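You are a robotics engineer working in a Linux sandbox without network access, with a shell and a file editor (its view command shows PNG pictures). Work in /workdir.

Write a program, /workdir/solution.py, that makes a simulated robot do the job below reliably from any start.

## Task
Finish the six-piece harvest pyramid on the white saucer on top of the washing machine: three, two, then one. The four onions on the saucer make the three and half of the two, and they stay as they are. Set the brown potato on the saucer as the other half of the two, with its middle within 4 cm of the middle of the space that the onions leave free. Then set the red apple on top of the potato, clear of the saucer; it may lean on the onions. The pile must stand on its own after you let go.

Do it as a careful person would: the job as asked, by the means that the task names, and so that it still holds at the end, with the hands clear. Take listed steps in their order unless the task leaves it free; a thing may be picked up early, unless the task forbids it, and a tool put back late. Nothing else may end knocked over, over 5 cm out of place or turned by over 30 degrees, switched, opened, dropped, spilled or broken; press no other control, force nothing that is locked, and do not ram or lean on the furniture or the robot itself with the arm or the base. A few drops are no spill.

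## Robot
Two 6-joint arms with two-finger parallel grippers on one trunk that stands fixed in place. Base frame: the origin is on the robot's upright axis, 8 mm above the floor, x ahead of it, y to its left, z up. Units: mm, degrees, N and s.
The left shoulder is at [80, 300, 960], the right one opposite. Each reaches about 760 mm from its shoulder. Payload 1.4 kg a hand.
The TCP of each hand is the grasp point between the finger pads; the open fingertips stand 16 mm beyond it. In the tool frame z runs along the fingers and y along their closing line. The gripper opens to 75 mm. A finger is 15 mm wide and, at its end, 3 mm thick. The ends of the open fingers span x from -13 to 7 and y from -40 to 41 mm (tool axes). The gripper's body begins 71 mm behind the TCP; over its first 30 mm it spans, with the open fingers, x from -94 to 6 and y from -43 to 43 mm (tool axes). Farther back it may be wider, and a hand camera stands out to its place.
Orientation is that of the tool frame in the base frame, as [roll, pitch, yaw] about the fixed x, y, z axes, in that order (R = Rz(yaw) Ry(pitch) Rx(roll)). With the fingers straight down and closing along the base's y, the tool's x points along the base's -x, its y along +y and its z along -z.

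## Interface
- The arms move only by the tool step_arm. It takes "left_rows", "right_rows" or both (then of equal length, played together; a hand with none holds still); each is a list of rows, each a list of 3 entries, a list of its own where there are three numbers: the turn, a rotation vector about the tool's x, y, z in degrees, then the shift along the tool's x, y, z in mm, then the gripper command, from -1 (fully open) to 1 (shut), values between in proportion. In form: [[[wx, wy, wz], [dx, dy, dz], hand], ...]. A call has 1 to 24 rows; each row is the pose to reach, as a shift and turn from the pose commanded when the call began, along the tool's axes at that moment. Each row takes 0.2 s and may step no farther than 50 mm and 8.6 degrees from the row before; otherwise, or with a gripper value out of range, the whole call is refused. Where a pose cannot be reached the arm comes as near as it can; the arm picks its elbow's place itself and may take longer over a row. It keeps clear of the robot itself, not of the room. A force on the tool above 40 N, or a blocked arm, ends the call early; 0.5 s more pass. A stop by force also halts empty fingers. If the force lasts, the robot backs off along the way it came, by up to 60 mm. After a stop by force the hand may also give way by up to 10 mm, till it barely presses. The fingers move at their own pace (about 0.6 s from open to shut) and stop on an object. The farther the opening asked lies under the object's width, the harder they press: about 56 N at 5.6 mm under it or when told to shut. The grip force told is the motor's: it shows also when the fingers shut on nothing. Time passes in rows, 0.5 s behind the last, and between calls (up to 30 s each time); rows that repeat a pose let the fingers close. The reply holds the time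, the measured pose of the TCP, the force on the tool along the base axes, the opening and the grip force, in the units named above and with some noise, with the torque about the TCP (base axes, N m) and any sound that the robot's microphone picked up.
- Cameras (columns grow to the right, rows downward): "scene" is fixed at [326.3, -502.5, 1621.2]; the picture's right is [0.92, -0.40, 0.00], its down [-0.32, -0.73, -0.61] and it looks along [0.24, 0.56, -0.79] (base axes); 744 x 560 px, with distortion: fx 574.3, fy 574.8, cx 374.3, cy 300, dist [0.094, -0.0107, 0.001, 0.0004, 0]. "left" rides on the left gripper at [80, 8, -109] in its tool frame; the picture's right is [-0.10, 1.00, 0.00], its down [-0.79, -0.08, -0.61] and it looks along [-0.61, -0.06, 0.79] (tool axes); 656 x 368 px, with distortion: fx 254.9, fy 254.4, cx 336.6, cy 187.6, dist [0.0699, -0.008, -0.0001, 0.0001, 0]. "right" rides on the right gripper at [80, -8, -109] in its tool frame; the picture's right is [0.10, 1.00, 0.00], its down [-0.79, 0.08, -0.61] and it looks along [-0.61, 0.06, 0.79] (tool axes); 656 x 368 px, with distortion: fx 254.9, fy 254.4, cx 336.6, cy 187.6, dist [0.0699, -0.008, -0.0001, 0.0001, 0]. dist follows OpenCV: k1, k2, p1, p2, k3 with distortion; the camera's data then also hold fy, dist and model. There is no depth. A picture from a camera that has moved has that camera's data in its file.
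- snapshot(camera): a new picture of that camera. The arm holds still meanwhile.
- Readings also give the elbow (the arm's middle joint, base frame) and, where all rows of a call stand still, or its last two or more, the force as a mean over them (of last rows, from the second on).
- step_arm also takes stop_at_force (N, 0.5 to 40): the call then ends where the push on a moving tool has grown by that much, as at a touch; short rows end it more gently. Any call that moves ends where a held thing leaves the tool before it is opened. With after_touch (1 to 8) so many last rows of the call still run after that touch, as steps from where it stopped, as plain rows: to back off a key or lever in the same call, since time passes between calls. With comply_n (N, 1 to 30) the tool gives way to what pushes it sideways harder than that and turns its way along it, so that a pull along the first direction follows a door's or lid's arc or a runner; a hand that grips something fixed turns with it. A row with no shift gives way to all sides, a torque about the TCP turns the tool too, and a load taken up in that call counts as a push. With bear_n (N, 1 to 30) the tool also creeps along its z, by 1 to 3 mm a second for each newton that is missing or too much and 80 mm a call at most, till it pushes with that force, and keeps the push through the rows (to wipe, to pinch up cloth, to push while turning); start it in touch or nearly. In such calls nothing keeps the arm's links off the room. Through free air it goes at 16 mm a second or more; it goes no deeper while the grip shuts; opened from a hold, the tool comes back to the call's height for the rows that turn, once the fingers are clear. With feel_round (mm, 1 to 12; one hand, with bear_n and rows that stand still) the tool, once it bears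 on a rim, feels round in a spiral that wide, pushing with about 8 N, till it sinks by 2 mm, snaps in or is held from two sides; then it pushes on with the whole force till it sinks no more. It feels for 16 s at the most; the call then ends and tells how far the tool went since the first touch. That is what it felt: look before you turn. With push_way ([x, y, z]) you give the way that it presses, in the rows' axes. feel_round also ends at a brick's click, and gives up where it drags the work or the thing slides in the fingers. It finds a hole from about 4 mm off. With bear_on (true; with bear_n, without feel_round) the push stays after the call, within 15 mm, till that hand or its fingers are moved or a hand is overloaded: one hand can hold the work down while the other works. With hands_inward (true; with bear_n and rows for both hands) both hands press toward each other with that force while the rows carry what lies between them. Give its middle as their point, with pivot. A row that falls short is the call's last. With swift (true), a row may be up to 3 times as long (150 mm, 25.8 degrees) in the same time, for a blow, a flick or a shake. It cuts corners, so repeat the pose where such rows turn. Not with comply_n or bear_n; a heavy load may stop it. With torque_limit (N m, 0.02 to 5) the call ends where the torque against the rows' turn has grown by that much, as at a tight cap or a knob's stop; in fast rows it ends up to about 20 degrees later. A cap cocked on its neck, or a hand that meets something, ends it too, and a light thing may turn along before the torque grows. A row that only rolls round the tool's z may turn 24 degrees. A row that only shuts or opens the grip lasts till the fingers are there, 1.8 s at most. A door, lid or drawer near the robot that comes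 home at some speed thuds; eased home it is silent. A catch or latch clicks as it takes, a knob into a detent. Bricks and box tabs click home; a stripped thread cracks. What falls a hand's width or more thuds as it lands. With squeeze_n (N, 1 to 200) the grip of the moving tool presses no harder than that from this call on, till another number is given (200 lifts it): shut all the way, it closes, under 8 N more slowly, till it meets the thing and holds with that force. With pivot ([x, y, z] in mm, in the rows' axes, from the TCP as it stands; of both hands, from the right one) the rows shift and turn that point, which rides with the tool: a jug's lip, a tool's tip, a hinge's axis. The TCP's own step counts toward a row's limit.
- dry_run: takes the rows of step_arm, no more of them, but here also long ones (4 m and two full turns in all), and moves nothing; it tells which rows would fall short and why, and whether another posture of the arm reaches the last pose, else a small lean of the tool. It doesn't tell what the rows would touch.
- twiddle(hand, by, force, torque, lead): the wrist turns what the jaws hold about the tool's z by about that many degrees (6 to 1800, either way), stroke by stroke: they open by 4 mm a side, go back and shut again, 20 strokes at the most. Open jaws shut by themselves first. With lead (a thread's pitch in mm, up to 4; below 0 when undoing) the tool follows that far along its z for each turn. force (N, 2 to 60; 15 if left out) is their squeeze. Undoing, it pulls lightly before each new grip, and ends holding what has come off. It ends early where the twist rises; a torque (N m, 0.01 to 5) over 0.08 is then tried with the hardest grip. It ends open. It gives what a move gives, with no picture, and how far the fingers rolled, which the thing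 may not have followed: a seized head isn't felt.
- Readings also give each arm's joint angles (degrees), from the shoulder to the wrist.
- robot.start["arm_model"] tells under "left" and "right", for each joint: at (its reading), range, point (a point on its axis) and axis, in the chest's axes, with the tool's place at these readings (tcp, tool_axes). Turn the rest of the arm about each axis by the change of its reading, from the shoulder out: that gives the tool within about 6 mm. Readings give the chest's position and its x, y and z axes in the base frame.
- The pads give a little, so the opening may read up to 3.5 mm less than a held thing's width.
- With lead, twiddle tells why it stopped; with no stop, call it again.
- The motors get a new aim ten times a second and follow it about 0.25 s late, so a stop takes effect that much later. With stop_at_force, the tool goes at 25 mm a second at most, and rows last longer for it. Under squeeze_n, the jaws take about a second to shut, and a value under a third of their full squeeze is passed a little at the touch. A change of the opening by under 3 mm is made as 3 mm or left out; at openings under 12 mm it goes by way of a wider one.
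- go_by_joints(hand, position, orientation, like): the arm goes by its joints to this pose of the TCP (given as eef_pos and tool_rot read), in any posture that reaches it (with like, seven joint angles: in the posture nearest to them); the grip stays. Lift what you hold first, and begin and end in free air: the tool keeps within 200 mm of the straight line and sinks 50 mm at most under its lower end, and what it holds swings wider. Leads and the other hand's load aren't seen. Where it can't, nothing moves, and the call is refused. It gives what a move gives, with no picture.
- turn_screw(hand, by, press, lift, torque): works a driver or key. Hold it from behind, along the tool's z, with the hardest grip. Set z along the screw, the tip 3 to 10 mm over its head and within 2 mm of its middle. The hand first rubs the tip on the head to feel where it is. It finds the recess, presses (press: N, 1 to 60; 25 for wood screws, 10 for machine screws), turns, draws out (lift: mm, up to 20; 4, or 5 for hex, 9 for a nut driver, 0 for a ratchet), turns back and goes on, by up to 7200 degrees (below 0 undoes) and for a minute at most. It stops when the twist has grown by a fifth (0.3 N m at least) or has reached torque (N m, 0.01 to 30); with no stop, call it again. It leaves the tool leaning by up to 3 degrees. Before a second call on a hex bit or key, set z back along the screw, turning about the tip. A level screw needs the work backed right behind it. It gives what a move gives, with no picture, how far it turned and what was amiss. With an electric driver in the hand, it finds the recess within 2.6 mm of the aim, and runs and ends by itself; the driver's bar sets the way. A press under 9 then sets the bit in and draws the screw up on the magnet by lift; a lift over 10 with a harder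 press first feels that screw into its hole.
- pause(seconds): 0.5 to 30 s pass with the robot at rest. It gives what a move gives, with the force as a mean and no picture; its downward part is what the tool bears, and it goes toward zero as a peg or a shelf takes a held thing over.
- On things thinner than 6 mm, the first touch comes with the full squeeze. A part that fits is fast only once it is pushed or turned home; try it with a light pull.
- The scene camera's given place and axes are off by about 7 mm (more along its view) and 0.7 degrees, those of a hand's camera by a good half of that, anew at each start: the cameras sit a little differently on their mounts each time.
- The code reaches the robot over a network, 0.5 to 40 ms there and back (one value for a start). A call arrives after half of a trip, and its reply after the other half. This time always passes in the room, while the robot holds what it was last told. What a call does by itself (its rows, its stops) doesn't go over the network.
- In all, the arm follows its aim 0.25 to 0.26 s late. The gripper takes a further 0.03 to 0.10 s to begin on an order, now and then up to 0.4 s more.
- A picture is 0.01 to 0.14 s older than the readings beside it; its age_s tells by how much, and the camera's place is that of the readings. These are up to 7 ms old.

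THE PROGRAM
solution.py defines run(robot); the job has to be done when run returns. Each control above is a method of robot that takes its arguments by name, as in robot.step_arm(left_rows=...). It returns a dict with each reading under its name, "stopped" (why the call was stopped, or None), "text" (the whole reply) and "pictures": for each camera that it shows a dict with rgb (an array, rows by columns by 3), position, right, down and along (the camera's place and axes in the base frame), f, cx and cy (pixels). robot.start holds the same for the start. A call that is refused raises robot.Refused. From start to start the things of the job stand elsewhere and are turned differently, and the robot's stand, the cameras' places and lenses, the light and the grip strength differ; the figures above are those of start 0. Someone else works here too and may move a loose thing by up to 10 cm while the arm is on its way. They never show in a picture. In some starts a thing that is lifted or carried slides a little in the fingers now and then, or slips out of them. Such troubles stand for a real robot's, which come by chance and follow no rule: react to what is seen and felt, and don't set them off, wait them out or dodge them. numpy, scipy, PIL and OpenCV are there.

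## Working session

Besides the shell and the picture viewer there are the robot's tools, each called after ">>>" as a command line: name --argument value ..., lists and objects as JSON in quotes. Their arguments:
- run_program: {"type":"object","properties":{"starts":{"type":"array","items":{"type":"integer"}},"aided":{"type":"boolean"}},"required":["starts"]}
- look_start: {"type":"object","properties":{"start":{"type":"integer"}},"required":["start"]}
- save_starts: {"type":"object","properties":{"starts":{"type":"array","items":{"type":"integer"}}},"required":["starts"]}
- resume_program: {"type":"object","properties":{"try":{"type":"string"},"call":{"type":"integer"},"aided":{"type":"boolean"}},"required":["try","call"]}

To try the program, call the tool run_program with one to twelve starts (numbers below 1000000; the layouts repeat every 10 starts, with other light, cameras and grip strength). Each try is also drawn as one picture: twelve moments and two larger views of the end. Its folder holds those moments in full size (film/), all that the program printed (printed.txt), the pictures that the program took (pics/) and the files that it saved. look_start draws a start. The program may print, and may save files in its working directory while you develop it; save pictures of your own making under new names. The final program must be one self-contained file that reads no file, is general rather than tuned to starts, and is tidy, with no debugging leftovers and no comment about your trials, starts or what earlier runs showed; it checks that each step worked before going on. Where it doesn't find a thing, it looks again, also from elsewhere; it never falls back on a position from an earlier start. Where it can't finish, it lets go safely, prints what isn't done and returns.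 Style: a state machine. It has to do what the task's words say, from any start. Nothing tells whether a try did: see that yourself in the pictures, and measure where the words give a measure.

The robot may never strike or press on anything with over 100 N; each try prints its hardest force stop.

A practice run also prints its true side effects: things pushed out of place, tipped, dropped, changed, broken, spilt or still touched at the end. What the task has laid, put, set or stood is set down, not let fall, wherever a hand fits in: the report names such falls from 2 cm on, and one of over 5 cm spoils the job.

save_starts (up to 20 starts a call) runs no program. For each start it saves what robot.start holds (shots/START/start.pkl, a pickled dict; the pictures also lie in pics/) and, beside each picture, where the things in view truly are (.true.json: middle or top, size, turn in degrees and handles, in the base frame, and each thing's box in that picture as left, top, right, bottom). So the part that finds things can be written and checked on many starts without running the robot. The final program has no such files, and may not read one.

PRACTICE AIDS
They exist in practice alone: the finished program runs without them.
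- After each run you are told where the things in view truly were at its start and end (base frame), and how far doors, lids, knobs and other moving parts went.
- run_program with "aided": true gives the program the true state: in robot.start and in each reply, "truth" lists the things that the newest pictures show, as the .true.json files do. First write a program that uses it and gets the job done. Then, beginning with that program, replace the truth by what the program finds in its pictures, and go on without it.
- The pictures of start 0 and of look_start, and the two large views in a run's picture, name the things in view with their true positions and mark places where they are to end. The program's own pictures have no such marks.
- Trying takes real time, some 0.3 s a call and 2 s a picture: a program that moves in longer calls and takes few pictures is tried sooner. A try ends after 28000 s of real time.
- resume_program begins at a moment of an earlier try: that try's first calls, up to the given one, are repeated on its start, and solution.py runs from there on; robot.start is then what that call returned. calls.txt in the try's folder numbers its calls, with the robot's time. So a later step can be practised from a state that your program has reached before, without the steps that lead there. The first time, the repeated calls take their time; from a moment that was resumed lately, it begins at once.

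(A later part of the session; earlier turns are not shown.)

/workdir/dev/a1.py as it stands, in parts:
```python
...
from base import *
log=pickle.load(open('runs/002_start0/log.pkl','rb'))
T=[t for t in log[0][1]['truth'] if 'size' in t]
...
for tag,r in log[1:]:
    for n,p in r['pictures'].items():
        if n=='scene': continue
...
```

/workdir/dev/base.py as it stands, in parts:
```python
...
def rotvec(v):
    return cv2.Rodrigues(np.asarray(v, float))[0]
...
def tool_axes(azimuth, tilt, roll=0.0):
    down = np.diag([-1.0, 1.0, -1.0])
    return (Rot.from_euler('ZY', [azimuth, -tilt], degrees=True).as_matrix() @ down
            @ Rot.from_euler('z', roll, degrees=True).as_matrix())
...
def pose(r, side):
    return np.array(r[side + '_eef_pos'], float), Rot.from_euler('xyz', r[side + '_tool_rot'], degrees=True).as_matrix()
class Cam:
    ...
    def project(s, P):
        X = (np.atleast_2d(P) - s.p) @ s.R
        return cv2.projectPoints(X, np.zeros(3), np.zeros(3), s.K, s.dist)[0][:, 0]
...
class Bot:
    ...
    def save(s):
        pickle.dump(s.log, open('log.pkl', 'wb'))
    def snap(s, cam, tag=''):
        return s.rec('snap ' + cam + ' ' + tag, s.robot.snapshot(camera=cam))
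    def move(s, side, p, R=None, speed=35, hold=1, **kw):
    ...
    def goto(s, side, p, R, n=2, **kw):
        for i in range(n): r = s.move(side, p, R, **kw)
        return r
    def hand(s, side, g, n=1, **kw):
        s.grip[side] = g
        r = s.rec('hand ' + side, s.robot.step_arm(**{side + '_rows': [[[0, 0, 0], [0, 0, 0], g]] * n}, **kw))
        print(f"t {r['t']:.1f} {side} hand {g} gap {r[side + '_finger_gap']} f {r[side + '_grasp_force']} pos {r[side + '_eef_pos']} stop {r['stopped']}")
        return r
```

View /workdir/pics/a.png

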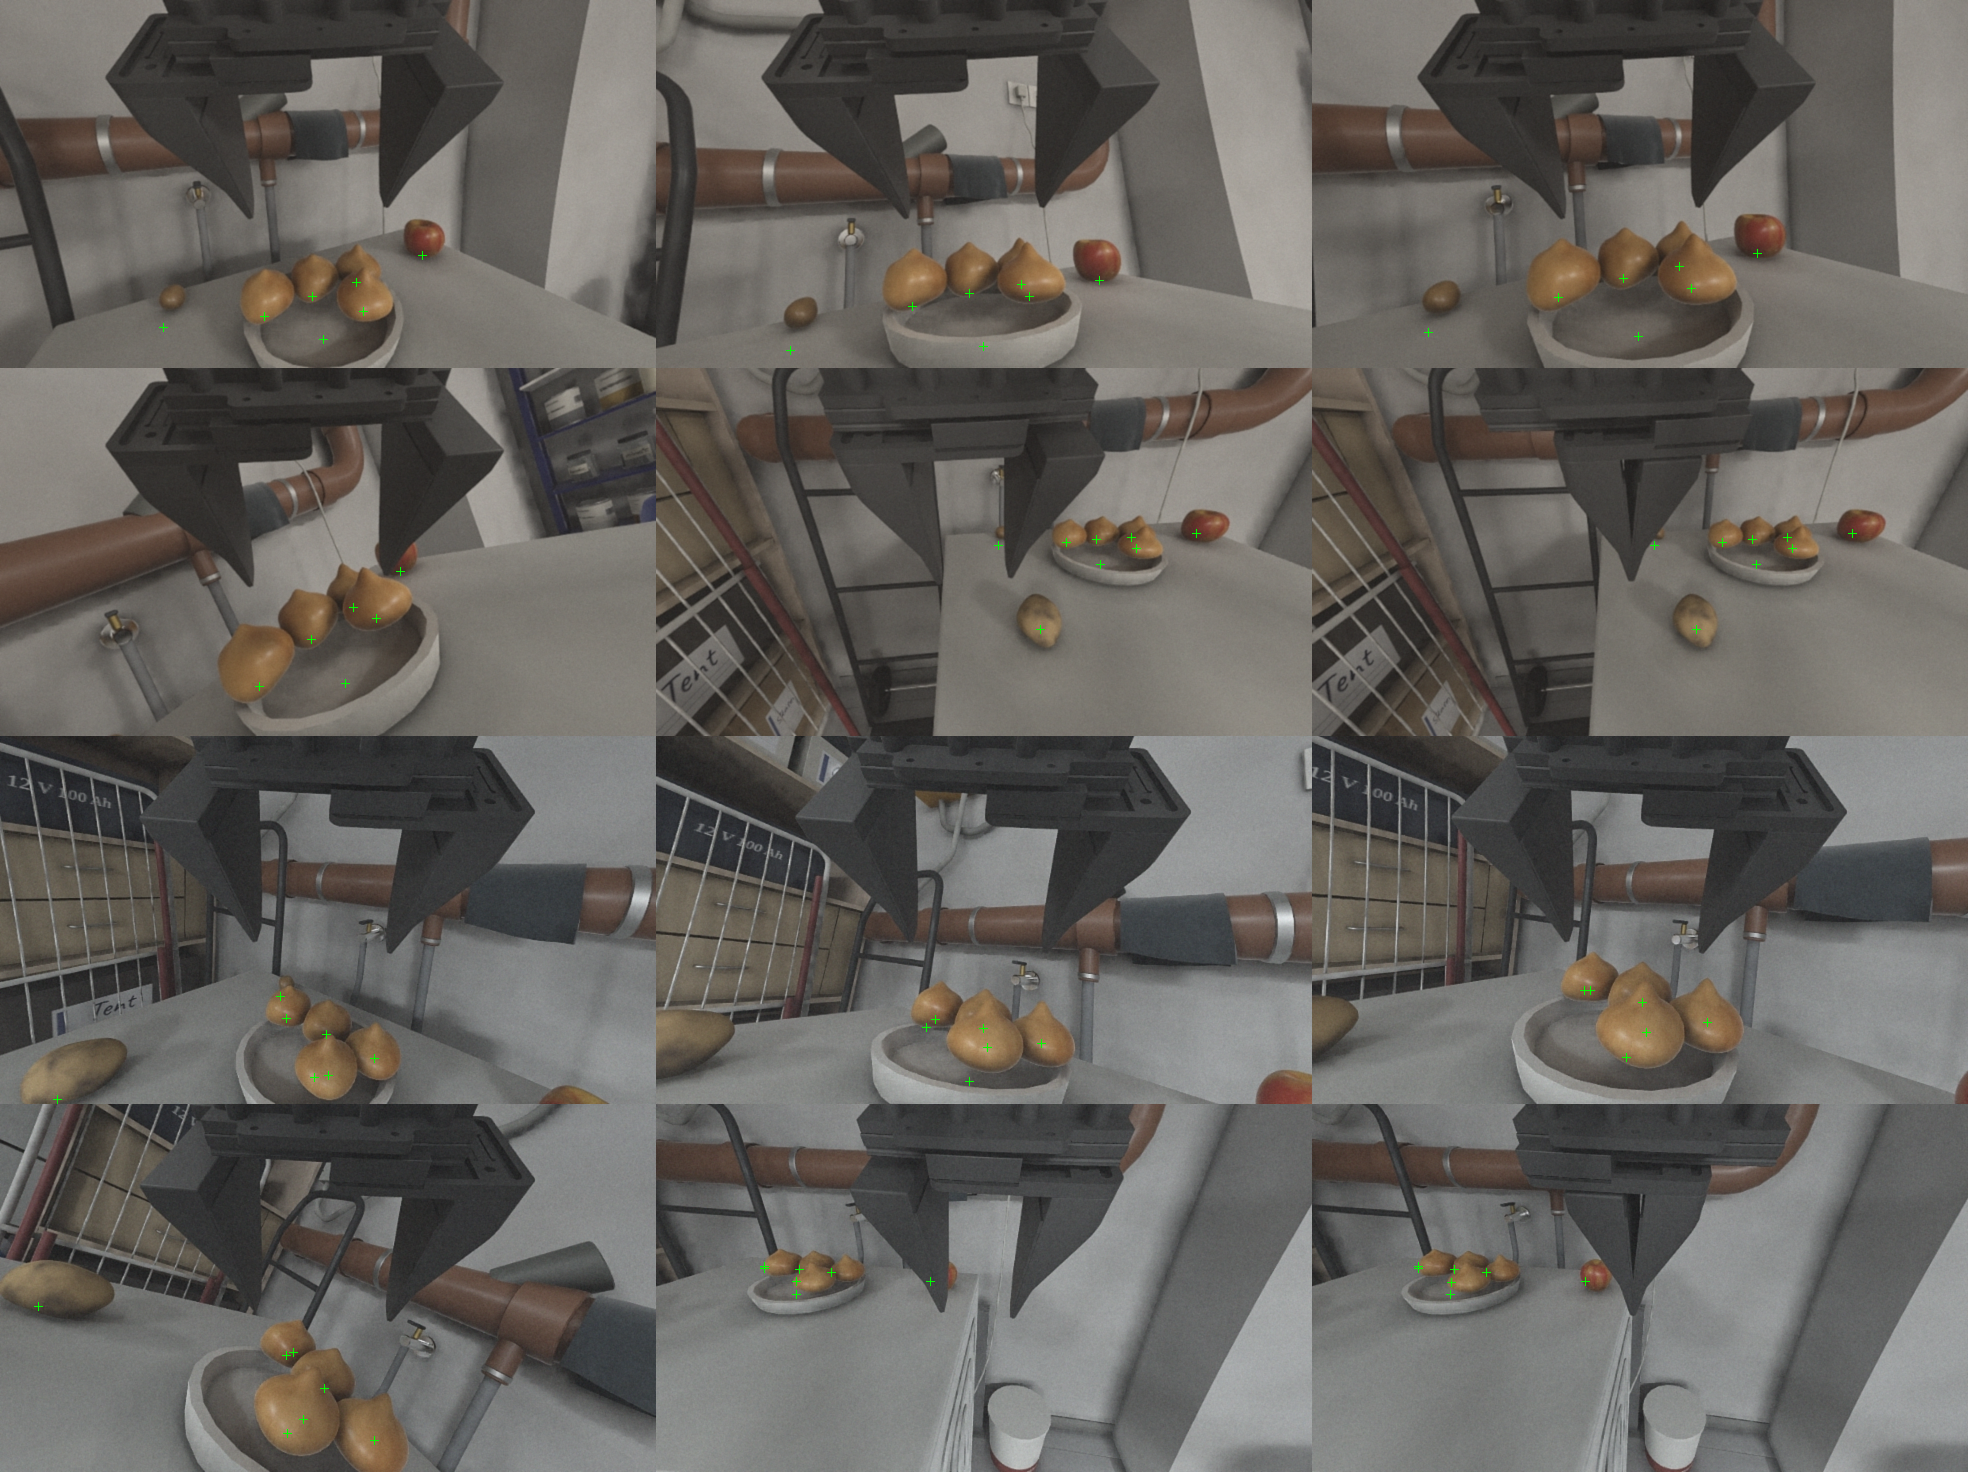

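```bash
cd /workdir; cat > dev/vis.py <<'E'
def warmth(rgb):
    f = cv2.GaussianBlur(rgb.astype(np.float32), (0, 0), 0.8) + 4
    return (f[..., 0] - f[..., 2]) / f.sum(2) * 3
def outline(eye, c, M, n=60):
    e = np.linalg.solve(M, eye - c); d = np.linalg.norm(e); e /= d
    a = np.cross(e, [0.3, 0.2, 0.93]); a /= np.linalg.norm(a); b = np.cross(e, a)
    t = np.linspace(0, 2 * np.pi, n, endpoint=False)[:, None]
    return c + (e / d + np.sqrt(max(1 - 1 / d ** 2, 1e-4)) * (a * np.cos(t) + b * np.sin(t))) @ M.T
def normals(u):
    t = np.roll(u, -1, 0) - np.roll(u, 1, 0); n = np.c_[t[:, 1], -t[:, 0]]
    n /= np.linalg.norm(n, axis=1, keepdims=True)
    return n * np.sign(((u - u.mean(0)) * n).sum())
def sample(im, pts):
    return cv2.remap(im, pts[..., 0].astype(np.float32), pts[..., 1].astype(np.float32), cv2.INTER_LINEAR, borderMode=cv2.BORDER_REPLICATE)
def edges(W, u, n, reach):
    s = np.arange(-reach - 3, reach + 3.1, 0.5)
    prof = sample(W, u[:, None] + n[:, None] * s[None, :, None])
    cs = np.cumsum(prof, 1); k = 6
    inner = (cs[:, k:-k] - cs[:, :-2 * k]) / k; outer = (cs[:, 2 * k:] - cs[:, k:-k]) / k
    drop = inner - outer
    i = drop.argmax(1); r = np.arange(len(u))
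    e = u + n * (s[k:-k][i] + 0.25)[:, None]
    ok = (drop[r, i] > 0.2) & (outer[r, i] < 0.45) & (i > 0) & (i < drop.shape[1] - 1)
    ok &= (e[:, 0] > 2) & (e[:, 1] > 2) & (e[:, 0] < W.shape[1] - 3) & (e[:, 1] < W.shape[0] - 3)
    return e, ok
def miss(eye, rays, c, M):
    Mi = np.linalg.inv(M); o = Mi @ (c - eye); d = rays @ Mi.T
    d /= np.linalg.norm(d, axis=1, keepdims=True)
    return (np.linalg.norm(np.cross(d, o), axis=1) - 1) * abs(np.linalg.det(M)) ** (1 / 3)
SEMI = {'apple': (33.5, 33.5, 32.5), 'potato': (36, 26, 23), 'onion': (29, 29, 24), 'walnut': (18, 16, 15.5)}
def shape(name, yaw=0):
    return rotvec([0, 0, np.radians(yaw)]) * np.array(SEMI[name])
def fit_one(cam, name, c, yaw=0, reaches=(30, 15, 8, 5), sig=30):
    W = warmth(cam.rgb); x = np.r_[c, yaw].astype(float); x0 = x.copy()
    for reach in reaches:
        u = cam.project(outline(cam.p, x[:3], shape(name, x[3])))
        e, ok = edges(W, u, normals(u), reach)
        if ok.sum() < 8: return None
        rays = cam.rays(e[ok])
        res = least_squares(lambda x: np.r_[miss(cam.p, rays, x[:3], shape(name, x[3])), (x - x0) / sig], x, loss='soft_l1')
        x = res.x
    return x, e[ok], np.abs(res.fun[:-4]).mean()
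E
cat > dev/a2.py <<'E'
import sys; sys.path.insert(0,'dev')
from base import *
exec(open('dev/vis.py').read())
np.set_printoptions(precision=1,suppress=True,linewidth=200)
log=pickle.load(open(sys.argv[1]+'/log.pkl','rb'))
T=[t for t in log[0][1]['truth'] if t['name'] in SEMI]
obs=[(np.array(t['centre'])-[0,0,3*(t['name']=='onion')],shape(t['name'],t['yaw'])) for t in T]
ims=[];last=log[0][1]
for tag,r in log[1:]:
    if 't' in r: last=r
    for n,p in r['pictures'].items():
        if n=='scene': continue
        c=Cam(p); W=warmth(c.rgb); tcp,Rt=pose(last,n); p0,R0=c.p.copy(),c.R.copy()
        x=np.zeros(6)
        def setc(x):
            D=Rt@rotvec(np.radians(x[3:]))@Rt.T; c.p=tcp+x[:3]+D@(p0-tcp); c.R=D@R0
        x[4]=3
        for reach in (14,10,6,4,4):
            setc(x); E=[]
            for ce,M in obs:
                if ((ce-c.p)@c.R)[2]<0.55*np.linalg.norm(ce-c.p): continue
                u=c.project(outline(c.p,ce,M)); e,ok=edges(W,u,normals(u),reach)
                if ok.sum()>3: E.append((ce,M,c.rays(e[ok])@c.R,e[ok],u))
            def f(x):
                setc(x); return np.r_[np.concatenate([miss(c.p,ra@c.R.T,ce,M) for ce,M,ra,_,_ in E]),x/10]
            res=least_squares(f,x,loss='cauchy'); x=res.x
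        print(n,tcp,np.array(last[n+'_joint angles']),'dpos',x[:3],'drot(tool)',x[3:],round(np.median(abs(res.fun)),2))
        im=cv2.resize(c.rgb,None,fx=2,fy=2)
        for ce,M,ra,e,u in E:
            cv2.polylines(im,[np.int32(u*2+.5)],True,(0,255,0))
        ims.append(im[::-1,::-1][300:,300:1000])
sel=[ims[i] for i in (1,2,3,10,11,12)]
cv2.imwrite('pics/a.png',np.vstack([np.hstack(sel[i:i+3]) for i in range(0,6,3)])[...,::-1])
E
python3 dev/a2.py runs/002_start0
```

```text
left [ 557.7  103.7 1056.3] [21.4 30.6  0.  57.  47.5 89.8  0.1] dpos [ 2.1  2.4 -4.7] drot(tool) [-0.2  5.2 -1.7] 1.01
left [ 574.1   98.3 1002.3] [21.4 24.4  0.  85.  15.5 90.1  0.1] dpos [  0.9   1.8 -10.6] drot(tool) [-0.3  4.5 -1.3] 0.82
left [561.7 103.4 979.5] [ 21.5  18.5   0.  106.1  -9.6  90.2   0. ] dpos [  1.    0.3 -12.1] drot(tool) [-0.4  4.6 -1.4] 0.9
left [604.1  86.  980.2] [21.4 32.6  0.  77.6 14.7 89.8 -0.1] dpos [ 1.6  3.2 -9.7] drot(tool) [-0.4  4.7 -1.5] 0.82
left [604.2  86.8 972.5] [ 23.7  32.9   0.   79.3  13.6  91.9 -24. ] dpos [ 7.4  5.4 -7.2] drot(tool) [ 3.7  6.1 -2.3] 0.73
left [603.7  86.5 979.1] [19.2 32.2  0.  79.1 13.8 88.3 23.7] dpos [  3.4   1.9 -10. ] drot(tool) [-2.1  4.5 -1.4] 0.79
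left [ 400.2  301.1 1021.3] [ -0.2  -2.9   0.  100.4  52.4  89.9  -0.1] dpos [-7.6  0.   4.8] drot(tool) [-0.4  4.  -2.1] 1.25
left [ 400.2  301.1 1021.3] [ -0.2  -2.9   0.  100.4  52.4  89.9  -0.1] dpos [-2.2 -0.9 -0.1] drot(tool) [-0.2  3.4 -1.7] 0.96
left [ 400.2  301.1 1021.3] [ -0.2  -2.9   0.  100.4  52.4  89.9  -0.1] dpos [-6.7  0.1  4.2] drot(tool) [-0.3  3.9 -2. ] 1.32
right [ 564.9  -16.8 1058.4] [29.3 51.5  0.  20.  63.4 90.  -0.3] dpos [ 0.1 -4.9 -3.8] drot(tool) [-1.3  2.3 -3.2] 0.88
right [ 578.4   -8.2 1002. ] [29.4 35.   0.  68.6 21.5 90.  -0.1] dpos [-4.1  4.  -5.5] drot(tool) [ 2.4  2.2 -3.7] 0.9
right [569.7 -14.  979. ] [29.3 28.   0.  92.5 -5.4 89.9  0.1] dpos [ 1.7 -5.2 -9.2] drot(tool) [-1.7  1.3 -2.2] 0.84
right [609.5   9.1 970.8] [29.4 45.6  0.  57.6 22.4 89.9 -0.1] dpos [ 1.4  5.6 -9.6] drot(tool) [ 4.4  1.9 -4.1] 0.78
right [609.2   8.6 979.9] [27.2 44.1  0.  59.4 21.3 88.2 24. ] dpos [ 3.7 -3.4 -1.7] drot(tool) [-0.3  4.3 -1.8] 0.69
right [609.5   9.1 981.7] [ 31.5  44.1   0.   59.2  21.4  91.9 -23.9] dpos [ 4.  -6.  -4.5] drot(tool) [-2.4  2.1 -3.4] 0.71
right [ 398.6 -299.9 1018.3] [ -0.3  -3.    0.  101.1  52.   89.4  -0.2] dpos [-3.9 14.7 23.9] drot(tool) [-0.1  4.8 -1.1] 1.42
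right [ 398.5 -299.9 1018.3] [ -0.2  -3.    0.  101.1  52.   89.6   0.1] dpos [-6.1 14.2 26.2] drot(tool) [ 0.2  4.5 -1.3] 1.31
right [ 398.6 -299.9 1018.3] [ -0.2  -3.    0.  101.1  52.   89.6   0.1] dpos [-4.5 14.7 22.2] drot(tool) [ 0.1  4.2 -1.4] 1.05
```

View /workdir/pics/a.png

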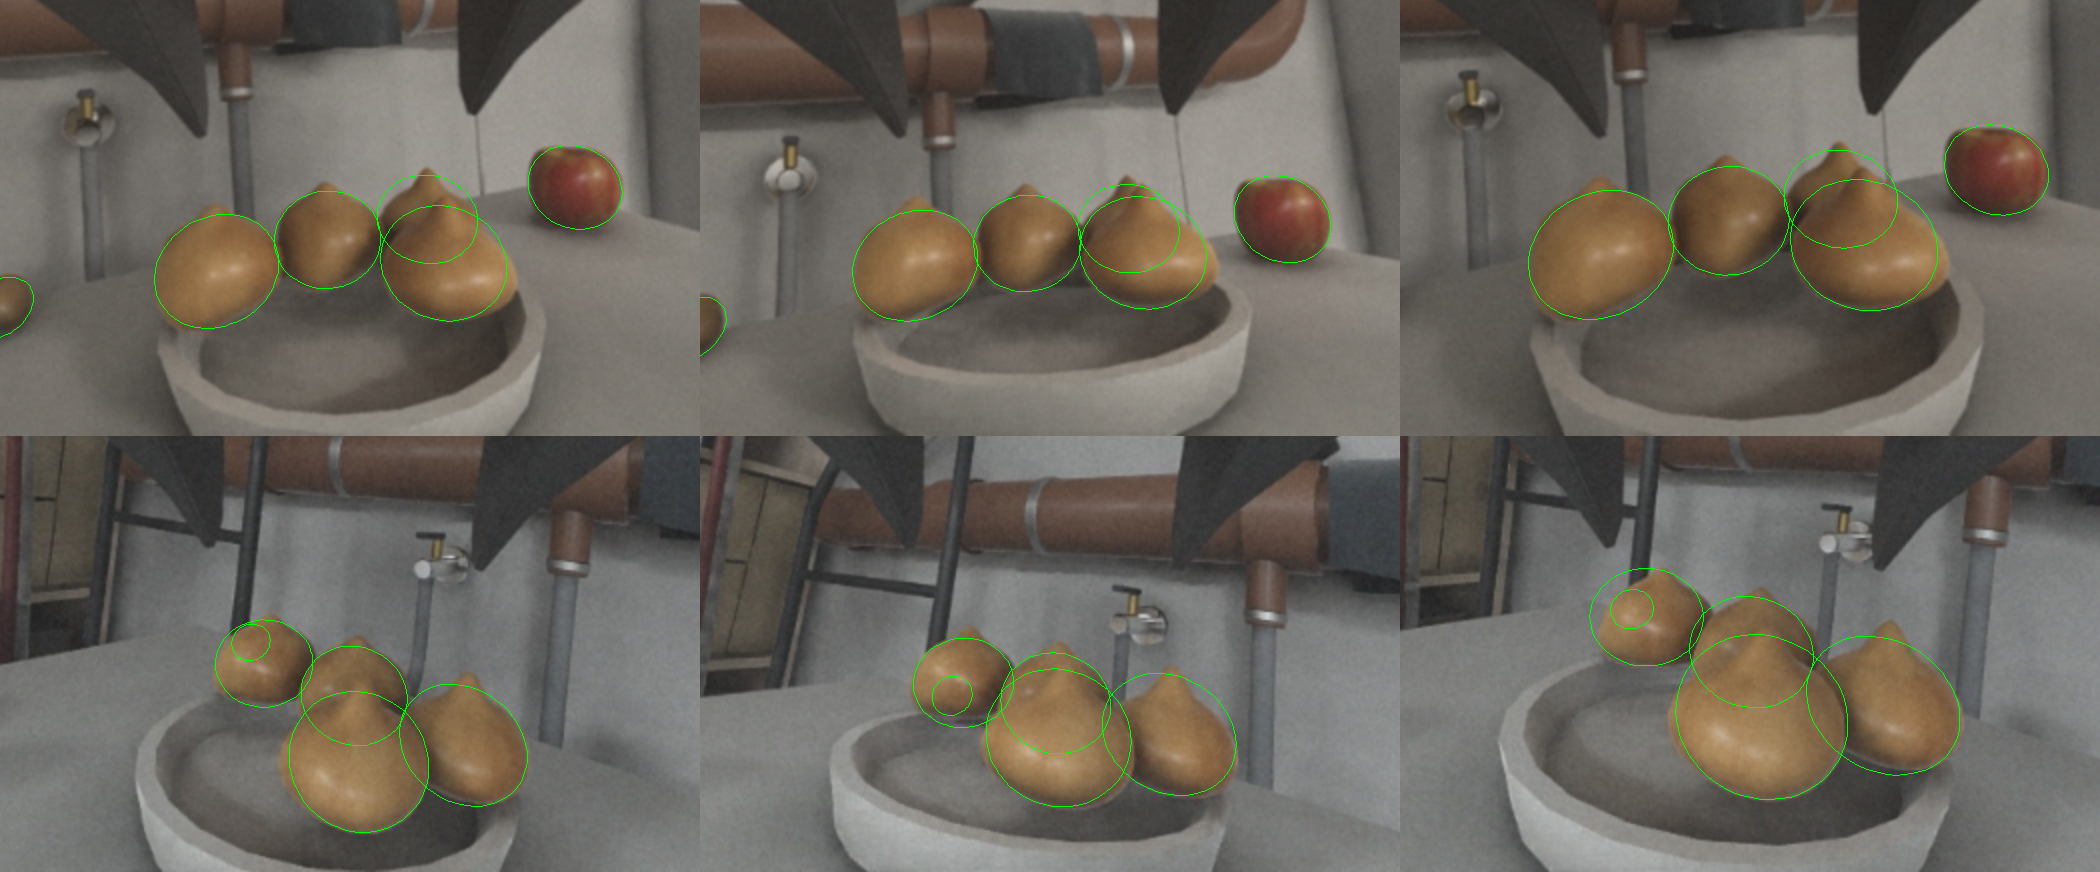

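```bash
cd /workdir; cat > dev/a3.py <<'E'
import sys; sys.path.insert(0,'dev')
from base import *
np.set_printoptions(precision=2,suppress=True,linewidth=200)
rows=[]
for side in ('left','right'):
  ims=[]
  for s in range(8):
    r=pickle.load(open(f'shots/{s}/start.pkl','rb'))
    c=Cam(r['pictures'][side]); p,R=pose(r,side)
    if s<4: print(side,R.T@(c.p-p),(R.T@c.R)[:,2],c.K[:2].ravel(),c.dist)
    im=cv2.resize(c.rgb,None,fx=2,fy=2)
    for y in (-37.5,37.5):
        for x,z in ((0,0),(7,16),(-7,16),(0,16)):
            u=c.project(p+R@[x,y,z])[0]*2+.5; cv2.circle(im,(int(u[0]),int(u[1])),1,(0,255,0),-1)
    ims.append(im[260:440,480:880])
  rows+=[np.hstack(ims[:4]),np.hstack(ims[4:])]
cv2.imwrite('pics/a.png',np.vstack(rows)[...,::-1])
E
python3 dev/a3.py
```

```text
left [  79.94    8.14 -109.88] [-0.61 -0.06  0.79] [254.9   0.  336.6   0.  254.4 187.6] [ 0.07 -0.01 -0.    0.    0.  ]
left [  79.92    8.61 -109.9 ] [-0.61 -0.06  0.79] [254.9   0.  336.6   0.  254.4 187.6] [ 0.07 -0.01 -0.    0.    0.  ]
left [  79.91    8.64 -109.87] [-0.61 -0.06  0.79] [254.9   0.  336.6   0.  254.4 187.6] [ 0.07 -0.01 -0.    0.    0.  ]
left [  79.63    8.23 -109.37] [-0.61 -0.06  0.79] [254.9   0.  336.6   0.  254.4 187.6] [ 0.07 -0.01 -0.    0.    0.  ]
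right [  79.92   -8.95 -108.91] [-0.61  0.06  0.79] [254.9   0.  336.6   0.  254.4 187.6] [ 0.07 -0.01 -0.    0.    0.  ]
right [  80.09   -9.   -109.26] [-0.61  0.06  0.79] [254.9   0.  336.6   0.  254.4 187.6] [ 0.07 -0.01 -0.    0.    0.  ]
right [  79.81   -8.47 -109.42] [-0.61  0.06  0.79] [254.9   0.  336.6   0.  254.4 187.6] [ 0.07 -0.01 -0.    0.    0.  ]
right [  80.11   -8.86 -109.26] [-0.61  0.06  0.79] [254.9   0.  336.6   0.  254.4 187.6] [ 0.07 -0.01 -0.    0.    0.  ]
```

View /workdir/pics/a.png

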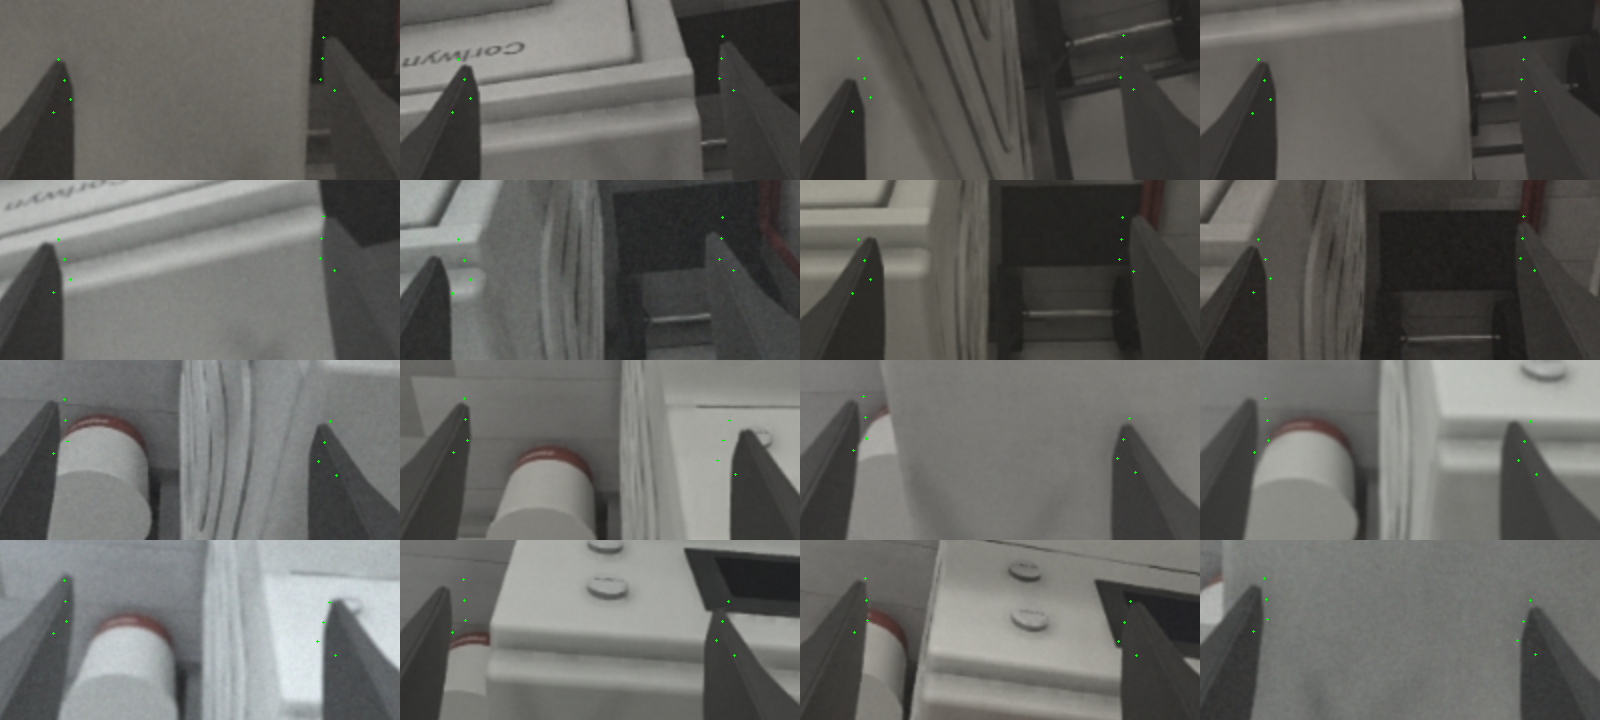

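```bash
cd /workdir; cat > dev/a4.py <<'E'
import sys; sys.path.insert(0,'dev')
from base import *
exec(open('dev/vis.py').read())
from scipy.optimize import minimize
np.set_printoptions(precision=1,suppress=True,linewidth=200)
# outline of one finger: (x, y beyond the pad, z)
F=np.array([[-17,0,-4],[-7.5,0,13],[3.5,0,16],[4.5,3,16],[5,12,-12],[5,21,-36]],float)
def pts(F,gap=75):
    A=[];B=[];S=[]
    for sg in (-1,1):
        P=(F+[0,gap/2,0])*[1,sg,1]
        for a,b in zip(P,P[1:]):
            n=max(3,int(np.linalg.norm(b-a)/1.5))
            for f in (np.arange(n)+.5)/n: A.append(a+(b-a)*f);B.append(a+(b-a)*(f+.01));S.append(sg)
    return np.array(A),np.array(B),np.array(S)
def score(c,G,p,R,A,B,S,D):
    u0=c.project(p+A@R.T); t=c.project(p+B@R.T)-u0; n=np.c_[t[:,1],-t[:,0]]*S[:,None]; n/=np.linalg.norm(n,axis=1,keepdims=True)
    X=((p+(A[None]-D[:,None])@R.T)-c.p)@c.R; xy=X[...,:2]/X[...,2:]; r2=(xy**2).sum(-1,keepdims=True)
    u=xy*(1+c.dist[0]*r2+c.dist[1]*r2*r2)*[c.K[0,0],c.K[1,1]]+c.K[:2,2]
    d=sample(G,u+n*1.2)-sample(G,u-n*1.2)
    return np.sqrt(np.abs(d)+0.02).mean(1)
g=np.arange(-10,10.1,1); grid=np.array(np.meshgrid(g,g,g)).reshape(3,-1).T
rows=[]
for side in ('left','right'):
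  ims=[];Ds=[]
  for s in range(20):
    r=pickle.load(open(f'shots/{s}/start.pkl','rb'))
    c=Cam(r['pictures'][side]); p,R=pose(r,side)
    G=np.log(cv2.GaussianBlur(c.rgb.astype(np.float32).mean(2),(0,0),.7)+10)
    A,B,S=pts(F); sc=score(c,G,p,R,A,B,S,grid); D=grid[sc.argmax()]
    g2=D+grid[np.abs(grid).max(1)<=6]*.25; sc=score(c,G,p,R,A,B,S,g2); D=g2[sc.argmax()]
    Ds.append(D); 
    im=cv2.resize(c.rgb,None,fx=3,fy=3)
    for u in c.project(p+(A-D)@R.T)*3+1: cv2.circle(im,(int(round(u[0])),int(round(u[1]))),0,(0,255,0),-1)
    ims.append(im[410:780,600:1400])
  print(side,np.mean(Ds,0),np.median(Ds,0),np.std(Ds,0))
  rows+=[np.hstack([ims[i] for i in ((0,3) if side=='left' else (2,7))])]
cv2.imwrite('pics/a.png',np.vstack(rows)[...,::-1])
E
python3 dev/a4.py
```

```text
left [ 1.3 -0.1  1.2] [1.8 0.8 1.8] [4.1 2.8 5.6]
right [ 2.7  1.1 -0.6] [ 2.   0.5 -0.6] [3.5 1.8 3.1]
```

View /workdir/pics/a.png

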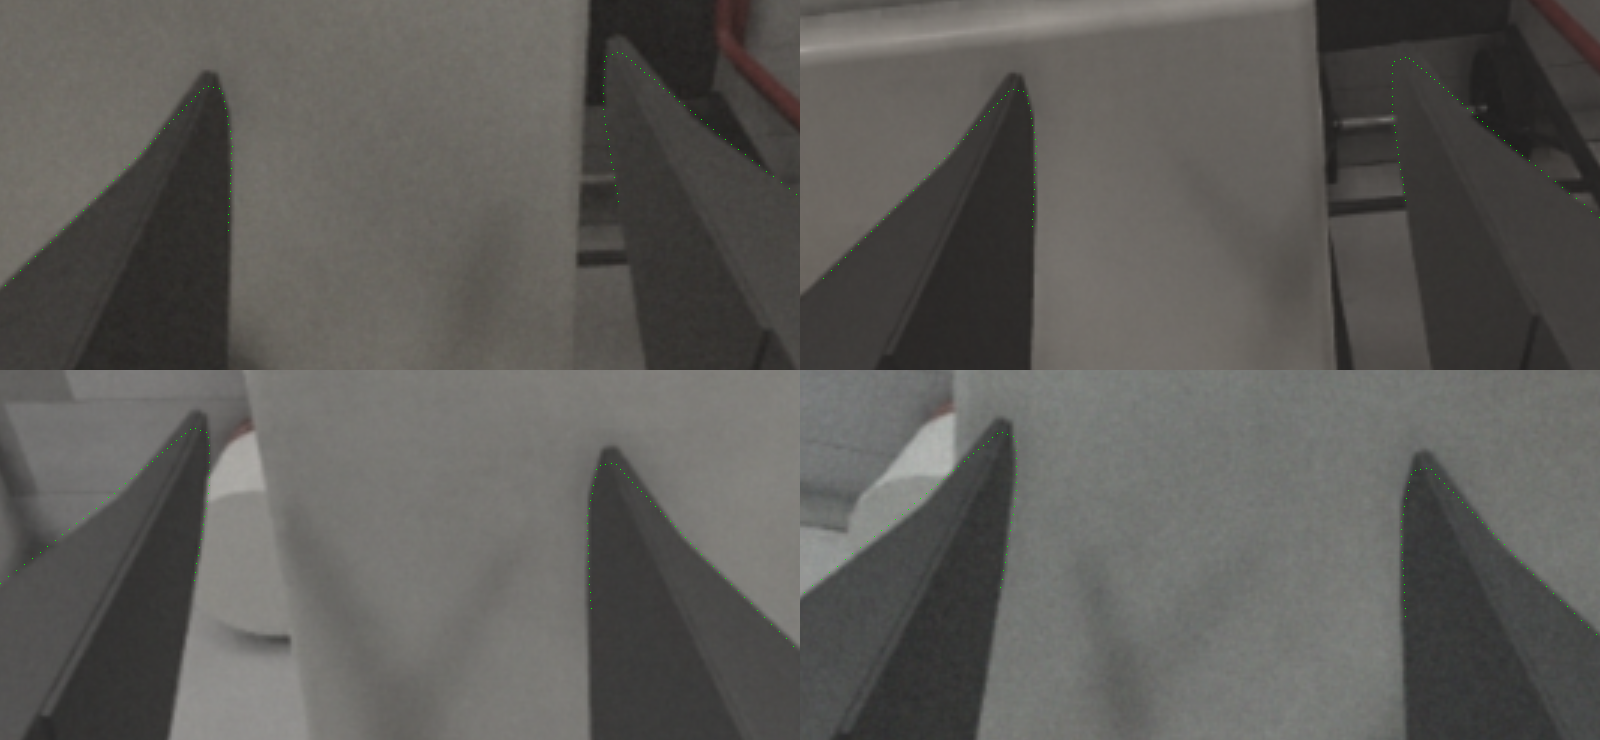

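```bash
cd /workdir; cat > dev/a5.py <<'E'
src=open('dev/a4.py').read().split("rows=[]")[0]
exec(src)
F=np.array([[-24,0,-22],[-4,0,12],[5.5,0,16],[6,2.3,16],[6.5,11.5,-12],[6.5,21,-36]],float)
data=[]
for side in ('left','right'):
  for s in range(20):
    r=pickle.load(open(f'shots/{s}/start.pkl','rb'))
    c=Cam(r['pictures'][side]); p,R=pose(r,side)
    data.append((c,np.log(cv2.GaussianBlur(c.rgb.astype(np.float32).mean(2),(0,0),.7)+10),p,R))
for it in range(4):
    A,B,S=pts(F); Ds=[];Q=[]
    for d in data:
        sc=score(*d,A,B,S,grid); D=grid[sc.argmax()]
        g2=D+grid[np.abs(grid).max(1)<=6]*.25; sc=score(*d,A,B,S,g2); Ds.append(g2[sc.argmax()]);Q.append(sc.max())
    Ds=np.array(Ds); print(Ds[:20].mean(0),Ds[20:].mean(0),Ds[:20].std(0),Ds[20:].std(0),np.mean(Q))
    def cost(x):
        G=F.copy(); G[:4,0]+=x[:4]; G[3:,1]+=x[4:7]; G[4,2]+=x[7]; G[4,1]-=x[7]*.33
        if x.size>8: return G
        a,b,s=pts(G); return -np.mean([score(*d,a,b,s,D[None])[0] for d,D in zip(data,Ds-Ds.mean(0))])
    x=minimize(cost,np.zeros(8),method='Powell',bounds=[(-1.5,1.5)]*8,options={'maxiter':2,'xtol':.05}).x
    F=cost(np.r_[x,0]); print(F.round(1).tolist())
E
python3 dev/a5.py
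```

```text
[ 3.7 -0.1 -1.9] [ 4.8  1.  -3.3] [3.8 2.7 5.1] [3.1 1.7 3.1] 0.5260202
[[-25.5, 0.0, -22.0], [-5.5, 0.0, 12.0], [5.8, 0.0, 16.0], [5.5, 1.9, 16.0], [6.5, 10.1, -12.3], [6.5, 19.5, -36.0]]
[ 2.1 -0.2 -1.4] [ 3.5  1.2 -3.8] [3.8 2.6 5.3] [3.4 1.8 2.8] 0.5336286
[[-27.0, 0.0, -22.0], [-7.0, 0.0, 12.0], [4.9, 0.0, 16.0], [6.1, 1.9, 16.0], [6.5, 8.6, -12.3], [6.5, 18.0, -36.0]]
[ 0.8 -0.2 -1. ] [ 2.2  1.2 -3. ] [3.7 2.6 5.2] [3.6 1.7 2.8] 0.57781184
[[-28.5, 0.0, -22.0], [-8.5, 0.0, 12.0], [4.9, 0.0, 16.0], [6.3, 2.2, 16.0], [6.5, 7.4, -12.5], [6.5, 17.2, -36.0]]
[-0.2 -0.3 -0.2] [ 1.3  1.2 -2.5] [3.7 2.6 5.2] [3.6 1.7 2.6] 0.6044377
[[-30.0, 0.0, -22.0], [-9.9, 0.0, 12.0], [4.8, 0.0, 16.0], [6.2, 2.4, 16.0], [6.5, 7.4, -12.6], [6.5, 17.2, -36.0]]
```

```bash
cd /workdir; cat > dev/exp.py <<'E'
np.set_printoptions(precision=1, suppress=True, linewidth=200)
FING = np.array([[-31,0,-22],[-10.5,0,12],[4.8,0,16],[6.2,2.4,16],[6.5,7.4,-12.6],[6.5,17.2,-36]], float)
def calib(c, p, R):
    A=[];B=[];S=[]
    for sg in (-1,1):
        P=(FING+[0,37.5,0])*[1,sg,1]
        for a,b in zip(P,P[1:]):
            n=max(3,int(np.linalg.norm(b-a)/1.5))
            for f in (np.arange(n)+.5)/n: A.append(a+(b-a)*f);B.append(a+(b-a)*(f+.01));S.append(sg)
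    A,B,S=np.array(A),np.array(B),np.array(S)
    G=np.log(cv2.GaussianBlur(c.rgb.astype(np.float32).mean(2),(0,0),.7)+10)
    def score(D):
        u0=c.project(p+A@R.T); t=c.project(p+B@R.T)-u0; n=np.c_[t[:,1],-t[:,0]]*S[:,None]; n/=np.linalg.norm(n,axis=1,keepdims=True)
        X=((p+(A[None]-D[:,None])@R.T)-c.p)@c.R; xy=X[...,:2]/X[...,2:]; r2=(xy**2).sum(-1,keepdims=True)
        u=xy*(1+c.dist[0]*r2+c.dist[1]*r2*r2)*[c.K[0,0],c.K[1,1]]+c.K[:2,2]
        return np.sqrt(np.abs(sample(G,u+n*1.2)-sample(G,u-n*1.2))+0.02).mean(1)
    g=np.arange(-10,10.1,1); grid=np.array(np.meshgrid(g,g,g)).reshape(3,-1).T
    D=grid[score(grid).argmax()]; g2=D+grid[np.abs(grid).max(1)<=6]*.25; sc=score(g2)
    print('calib', g2[sc.argmax()], sc.max())
    return g2[sc.argmax()]
MOUNT = {}
def tr(b, n): return np.array(b.truth[n]['centre'])
def show(b, *names):
    S = tr(b, 'pot saucer'); Y = rotvec([0, 0, np.radians(b.truth['pot saucer']['yaw'])])
    print('   TRUE', *[f"{n} {Y.T @ (tr(b, n) - S + [0, 0, 14])} yaw {b.truth[n]['yaw']} tilt {b.truth[n]['tilt']}" for n in names])
def azim(side, p): return np.degrees(np.arctan2(p[1] - (300 if side == 'left' else -300), p[0] - 60))
def see(b, side, name, c):
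    cam = Cam(b.snap(side)['pictures'][side]); p, R = pose(b.r, side)
    if side not in MOUNT: MOUNT[side] = calib(cam, p, R)
    cam.p += R @ MOUNT[side]
    a = np.radians(azim(side, p)); D = rotvec(np.radians(3.5) * np.array([-np.sin(a), np.cos(a), 0]))
    cam.p = p + D @ (cam.p - p); cam.R = D @ cam.R
    x, e, m = fit_one(cam, name, c, b.truth[name]['yaw'])
    print('   saw', name, x, 'vs truth', x[:3] - tr(b, name), len(e), round(m, 2), 'in tool', (D @ R).T @ (x[:3] - p))
    return x[:3]
def pick(b, side, name, R, depth, up=0):
    c = tr(b, name) + [0, 0, 8]
    for d in (90, 40):
        b.goto(side, c - R[:, 2] * d, R); c = see(b, side, name, c)
    b.move(side, c - R[:, 2] * 35, R)
    b.goto(side, c - R[:, 2] * depth + [0, 0, up], R, speed=10); c = see(b, side, name, c)
    b.hand(side, 1, squeeze_n=20); c = see(b, side, name, c)
    p, _ = pose(b.r, side); b.move(side, p + [0, 0, 60] - R[:, 2] * [15, 15, 0], R, speed=15)
    see(b, side, name, c + pose(b.r, side)[0] - p); show(b, name)
def bring(b, side, name, goal, R, n=2, **kw):
    for i in range(n):
        b.move(side, pose(b.r, side)[0] + goal - tr(b, name), R, **kw); show(b, name)
def begin(b):
    for side in ('left', 'right'):
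        p, R = pose(b.r, side); b.move(side, p + [0, 0, 110], tool_axes(0, 10))
def spot(b, x, y, z):
    return tr(b, 'pot saucer') + rotvec([0, 0, np.radians(b.truth['pot saucer']['yaw'])]) @ [x, y, z - 14]
def release(b, side, R, extra, back=60):
    gap = b.r[side + '_finger_gap']
    b.hand(side, max(-1, 1 - (gap + extra) / 37.5)); show(b, 'potato', 'apple')
    b.move(side, pose(b.r, side)[0] - R[:, 2] * back, R, speed=8); show(b, 'potato', 'apple')
    b.snap(side)
def apple(b, x, y, z, tilt):
    g = spot(b, x, y, z); R = tool_axes(azim('right', g), tilt)
    b.move('right', g + [0, 0, 45] - R[:, 2] * [40, 40, 0], R)
    bring(b, 'right', 'apple', g + [0, 0, 30] - R[:, 2] * [10, 10, 0], R); b.snap('right')
    bring(b, 'right', 'apple', g + [0, 0, 8], R, speed=5)
    bring(b, 'right', 'apple', g, R, speed=3); b.snap('right'); b.snap('scene')
    release(b, 'right', R, 20)
    b.move('right', [400, -300, 1000], tool_axes(0, 30)); b.snap('scene'); show(b, 'potato', 'apple')
E
cat > dev/e2.py <<'E'
def run(robot):
    b = Bot(robot)
    try:
        begin(b)
        pick(b, 'left', 'potato', tool_axes(b.truth['potato']['yaw'], 10), 4)
        g = spot(b, -38, 22, 31); R = tool_axes(-28, 18, 90)
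        b.move('left', g + [-20, 20, 90], R)
        bring(b, 'left', 'potato', g + [0, 0, 55], R); b.snap('left')
        bring(b, 'left', 'potato', g + [0, 0, 10], R, speed=8)
        bring(b, 'left', 'potato', g, R, speed=3); b.snap('left'); b.snap('scene')
        release(b, 'left', R, 10)
        b.move('left', [400, 300, 1000], tool_axes(0, 20)); b.snap('scene')
        pick(b, 'right', 'apple', tool_axes(azim('right', tr(b, 'apple')), 35), 2, 3)
        apple(b, -24, 22, 82, 35)
    finally:
        b.save()
E
cat dev/base.py dev/vis.py dev/exp.py dev/e2.py > solution.py
cat > dev/sheet.py <<'E'
import sys,glob,cv2,numpy as np
fs=sorted(glob.glob(sys.argv[1]+'/pics/*.png'))
if len(sys.argv)>2:
    w=[int(a) for a in sys.argv[2].split(',')] if ',' in sys.argv[2] else range(*[int(a) for a in sys.argv[2].split(':')])
    fs=[f for f in fs if int(f.split('/')[-1][:3]) in w]
ims=[]
for f in fs:
    im=cv2.imread(f)
    if 'scene' not in f: im=im[::-1,::-1]
    else: im=cv2.copyMakeBorder(im,0,0,127,127,0)
    im=cv2.resize(im,(492,276),interpolation=cv2.INTER_AREA); cv2.putText(im,f.split('/')[-1],(3,14),0,.5,(0,255,0)); ims.append(im)
while len(ims)%4: ims.append(ims[0]*0)
cv2.imwrite('pics/a.png',np.vstack([np.hstack(ims[i:i+4]) for i in range(0,len(ims),4)]))
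E
```

```text
(no output)
```

>>> run_program --starts '[3]' --aided true

```text
start 3: the program crashed; ended at 6 s after 5 calls; force stops 0; side effects: none; picture: runs/003_start3/film.png
truly, at the start (base frame, mm): potato middle [513.0, 184.0, 881.0], turned -48.0 degrees; pot saucer middle [527.0, 32.0, 872.0], turned 3.0 degrees; apple middle [542.0, -165.0, 889.0], turned 4.0 degrees; washing machine power button middle [401.0, -236.0, 811.0], slid to -0.0 (shut 0.0, open 3.0); washing machine start button middle [401.0, -236.0, 765.0], slid to -0.0 (shut 0.0, open 3.0); detergent drawer middle [438.0, 212.0, 776.0], slid to 0.0 (shut 0.0, open 140.0); onion middle [542.0, 94.0, 913.0], turned 3.0 degrees; walnut middle [648.0, 204.0, 873.0], turned 3.0 degrees; washing machine programme dial middle [375.0, 18.0, 786.0], turned to -0.0 degrees (shut 0.0, open 240.0); onion middle [549.0, 33.0, 913.0], turned 3.0 degrees; onion middle [549.0, -28.0, 913.0], turned 3.0 degrees; onion middle [495.0, -4.0, 913.0], turned 3.0 degrees
truly, at the end (base frame, mm): potato middle [513.0, 184.0, 881.0], turned -48.0 degrees; pot saucer middle [527.0, 32.0, 872.0], turned 3.0 degrees; apple middle [542.0, -165.0, 889.0], turned 4.0 degrees; onion middle [542.0, 94.0, 913.0], turned 3.0 degrees; walnut middle [648.0, 204.0, 873.0], turned 3.0 degrees; onion middle [549.0, 33.0, 913.0], turned 3.0 degrees; washing machine power button middle [401.0, -236.0, 811.0], slid to -0.0 (shut 0.0, open 3.0); onion middle [495.0, -4.0, 913.0], turned 3.0 degrees; washing machine start button middle [401.0, -236.0, 765.0], slid to -0.0 (shut 0.0, open 3.0); onion middle [549.0, -28.0, 913.0], turned 3.0 degrees; washing machine programme dial middle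 [375.0, 18.0, 786.0], turned to -0.0 degrees (shut 0.0, open 240.0)
truly, parts that move: washing machine power button slides from 0 (shut) to 3 (open) mm: -0 at the start, -0 to -0 on the way, -0 at the end; washing machine start button slides from 0 (shut) to 3 (open) mm: -0 at the start, -0 to -0 on the way, -0 at the end; detergent drawer slides from 0 (shut) to 140 (open) mm: 0 at the start, 0 to 0 on the way, 0 at the end; washing machine programme dial turns from 0 (shut) to 240 (open) degrees: -0 at the start, -0 to -0 on the way, -0 at the end
t 1.6 left to [ 394.  297. 1002.] err [ 0.2  0.4 -3.3] rot [-0.1  0.8 -0.1] F [-1.6, 0.5, -1.8] gap 75.0 stop None
t 3.1 right to [ 396. -302.  994.] err [ 1.   0.8 -5.2] rot [-0.1  0.8 -0. ] F [-0.8, -0.1, -2.9] gap 75.0 stop None
t 5.2 left to [503. 196. 978.] err [-0.7  2.2  6.6] rot [ 0.3 -1.3  0.5] F [-7.7, 2.0, -4.3] gap 75.0 stop None
t 6.1 left to [503. 196. 978.] err [-0.4 -0.   0.5] rot [-0.2 -0.5 -0.1] F [-0.4, 0.5, 0.5] gap 75.0 stop None
calib [ 4.8  0.5 -7.5] 0.6812819
Traceback (most recent call last):
  File "solution.py", line 209, in run
    pick(b, 'left', 'potato', tool_axes(b.truth['potato']['yaw'], 10), 4)
    ~~~~^^^^^^^^^^^^^^^^^^^^^^^^^^^^^^^^^^^^^^^^^^^^^^^^^^^^^^^^^^^^^^^^^
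  File "solution.py", line 178, in pick
    b.goto(side, c - R[:, 2] * d, R); c = see(b, side, name, c)
                                          ~~~^^^^^^^^^^^^^^^^^^
  File "solution.py", line 172, in see
    x, e, m = fit_one(cam, name, c, b.truth[name]['yaw'])
    ^^^^^^^
TypeError: cannot unpack non-iterable NoneType object
```

```bash
cd /workdir; ls runs/003_start3/pics; cat > dev/col.py <<'E'
import sys; sys.path.insert(0,'dev')
from base import *
import json
np.set_printoptions(precision=2,suppress=True,linewidth=200)
for s in range(20):
    r=pickle.load(open(f'shots/{s}/start.pkl','rb')); c=Cam(r['pictures']['scene'])
    f=cv2.GaussianBlur(c.rgb.astype(np.float32),(0,0),1)
    T=json.load(open(f'shots/{s}/pics/000_scene.true.json'))['things']
    S=[t for t in T if t['name']=='pot saucer'][0]; u=c.project(np.array(S['centre'])+[-30,-130,-14])[0].astype(int)
    g=np.median(f[u[1]-8:u[1]+8,u[0]-8:u[0]+8].reshape(-1,3),0); out=f'{s} {g.round()}'
    done=set()
    for t in sorted(T,key=lambda t:t['name']):
        if t['name'] in('apple','potato','onion','walnut') and t['name'] not in done:
            done.add(t['name']); l,tp,rr,b=t['box']; w=(rr-l)//5; P=f[tp+w:b-w,l+w:rr-w].reshape(-1,3)/g
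            wm=(P[:,0]-P[:,2])/P.mean(1); hue=(P[:,1]-P[:,2])/(P[:,0]-P[:,2]+1e-3)
            out+=f" {t['name'][:3]} w{np.percentile(wm,[10,50])} h{np.percentile(hue,[15,50])}"
    if s%2: print(out)
E
python3 dev/col.py
```

```text
000_left.json
000_left.png
000_right.json
000_right.png
000_scene.json
000_scene.png
006_left.json
006_left.png
1 [107. 100.  93.] app w[0.45 0.57] h[0.17 0.31] oni w[0.5  0.57] h[0.46 0.48] pot w[0.35 0.38] h[0.55 0.57]
3 [104.  99.  93.] app w[0.38 0.52] h[0.18 0.37] oni w[0.47 0.53] h[0.47 0.49] pot w[0.33 0.38] h[0.53 0.57] wal w[0.29 0.36] h[0.47 0.5 ]
5 [105. 105. 100.] app w[0.44 0.57] h[0.15 0.24] oni w[0.5  0.59] h[0.41 0.48] pot w[0.03 0.28] h[0.45 0.53] wal w[0.31 0.37] h[0.48 0.51]
7 [127. 108.  85.] app w[0.15 0.3 ] h[-0.13  0.17] oni w[0.19 0.31] h[0.33 0.46] pot w[-0.01  0.06] h[0.53 0.73] wal w[0.01 0.08] h[0.08 0.35]Traceback (most recent call last):
  File "/workdir/dev/col.py", line 16, in <module>
    out+=f" {t['name'][:3]} w{np.percentile(wm,[10,50])} h{np.percentile(hue,[15,50])}"
                              ~~~~~~~~~~~~~^^^^^^^^^^^^
    return _quantile_unchecked(
        a, q, axis, out, overwrite_input, method, keepdims, weights)
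    return _ureduce(a,
                    func=_quantile_ureduce_func,
    ...<5 lines>...
                    overwrite_input=overwrite_input,
                    method=method)
    r = func(a, **kwargs)
    result = _quantile(arr,
                       quantiles=q,
    ...<2 lines>...
                       out=out,
                       weights=wgt)
    slices_having_nans = np.isnan(arr[-1, ...])
                                  ~~~^^^^^^^^^
IndexError: index -1 is out of bounds for axis 0 with size 0
```

View /workdir/runs/003_start3/pics/005_left.png

```text
The path /workdir/runs/003_start3/pics/005_left.png does not exist. Please provide a valid path.
```

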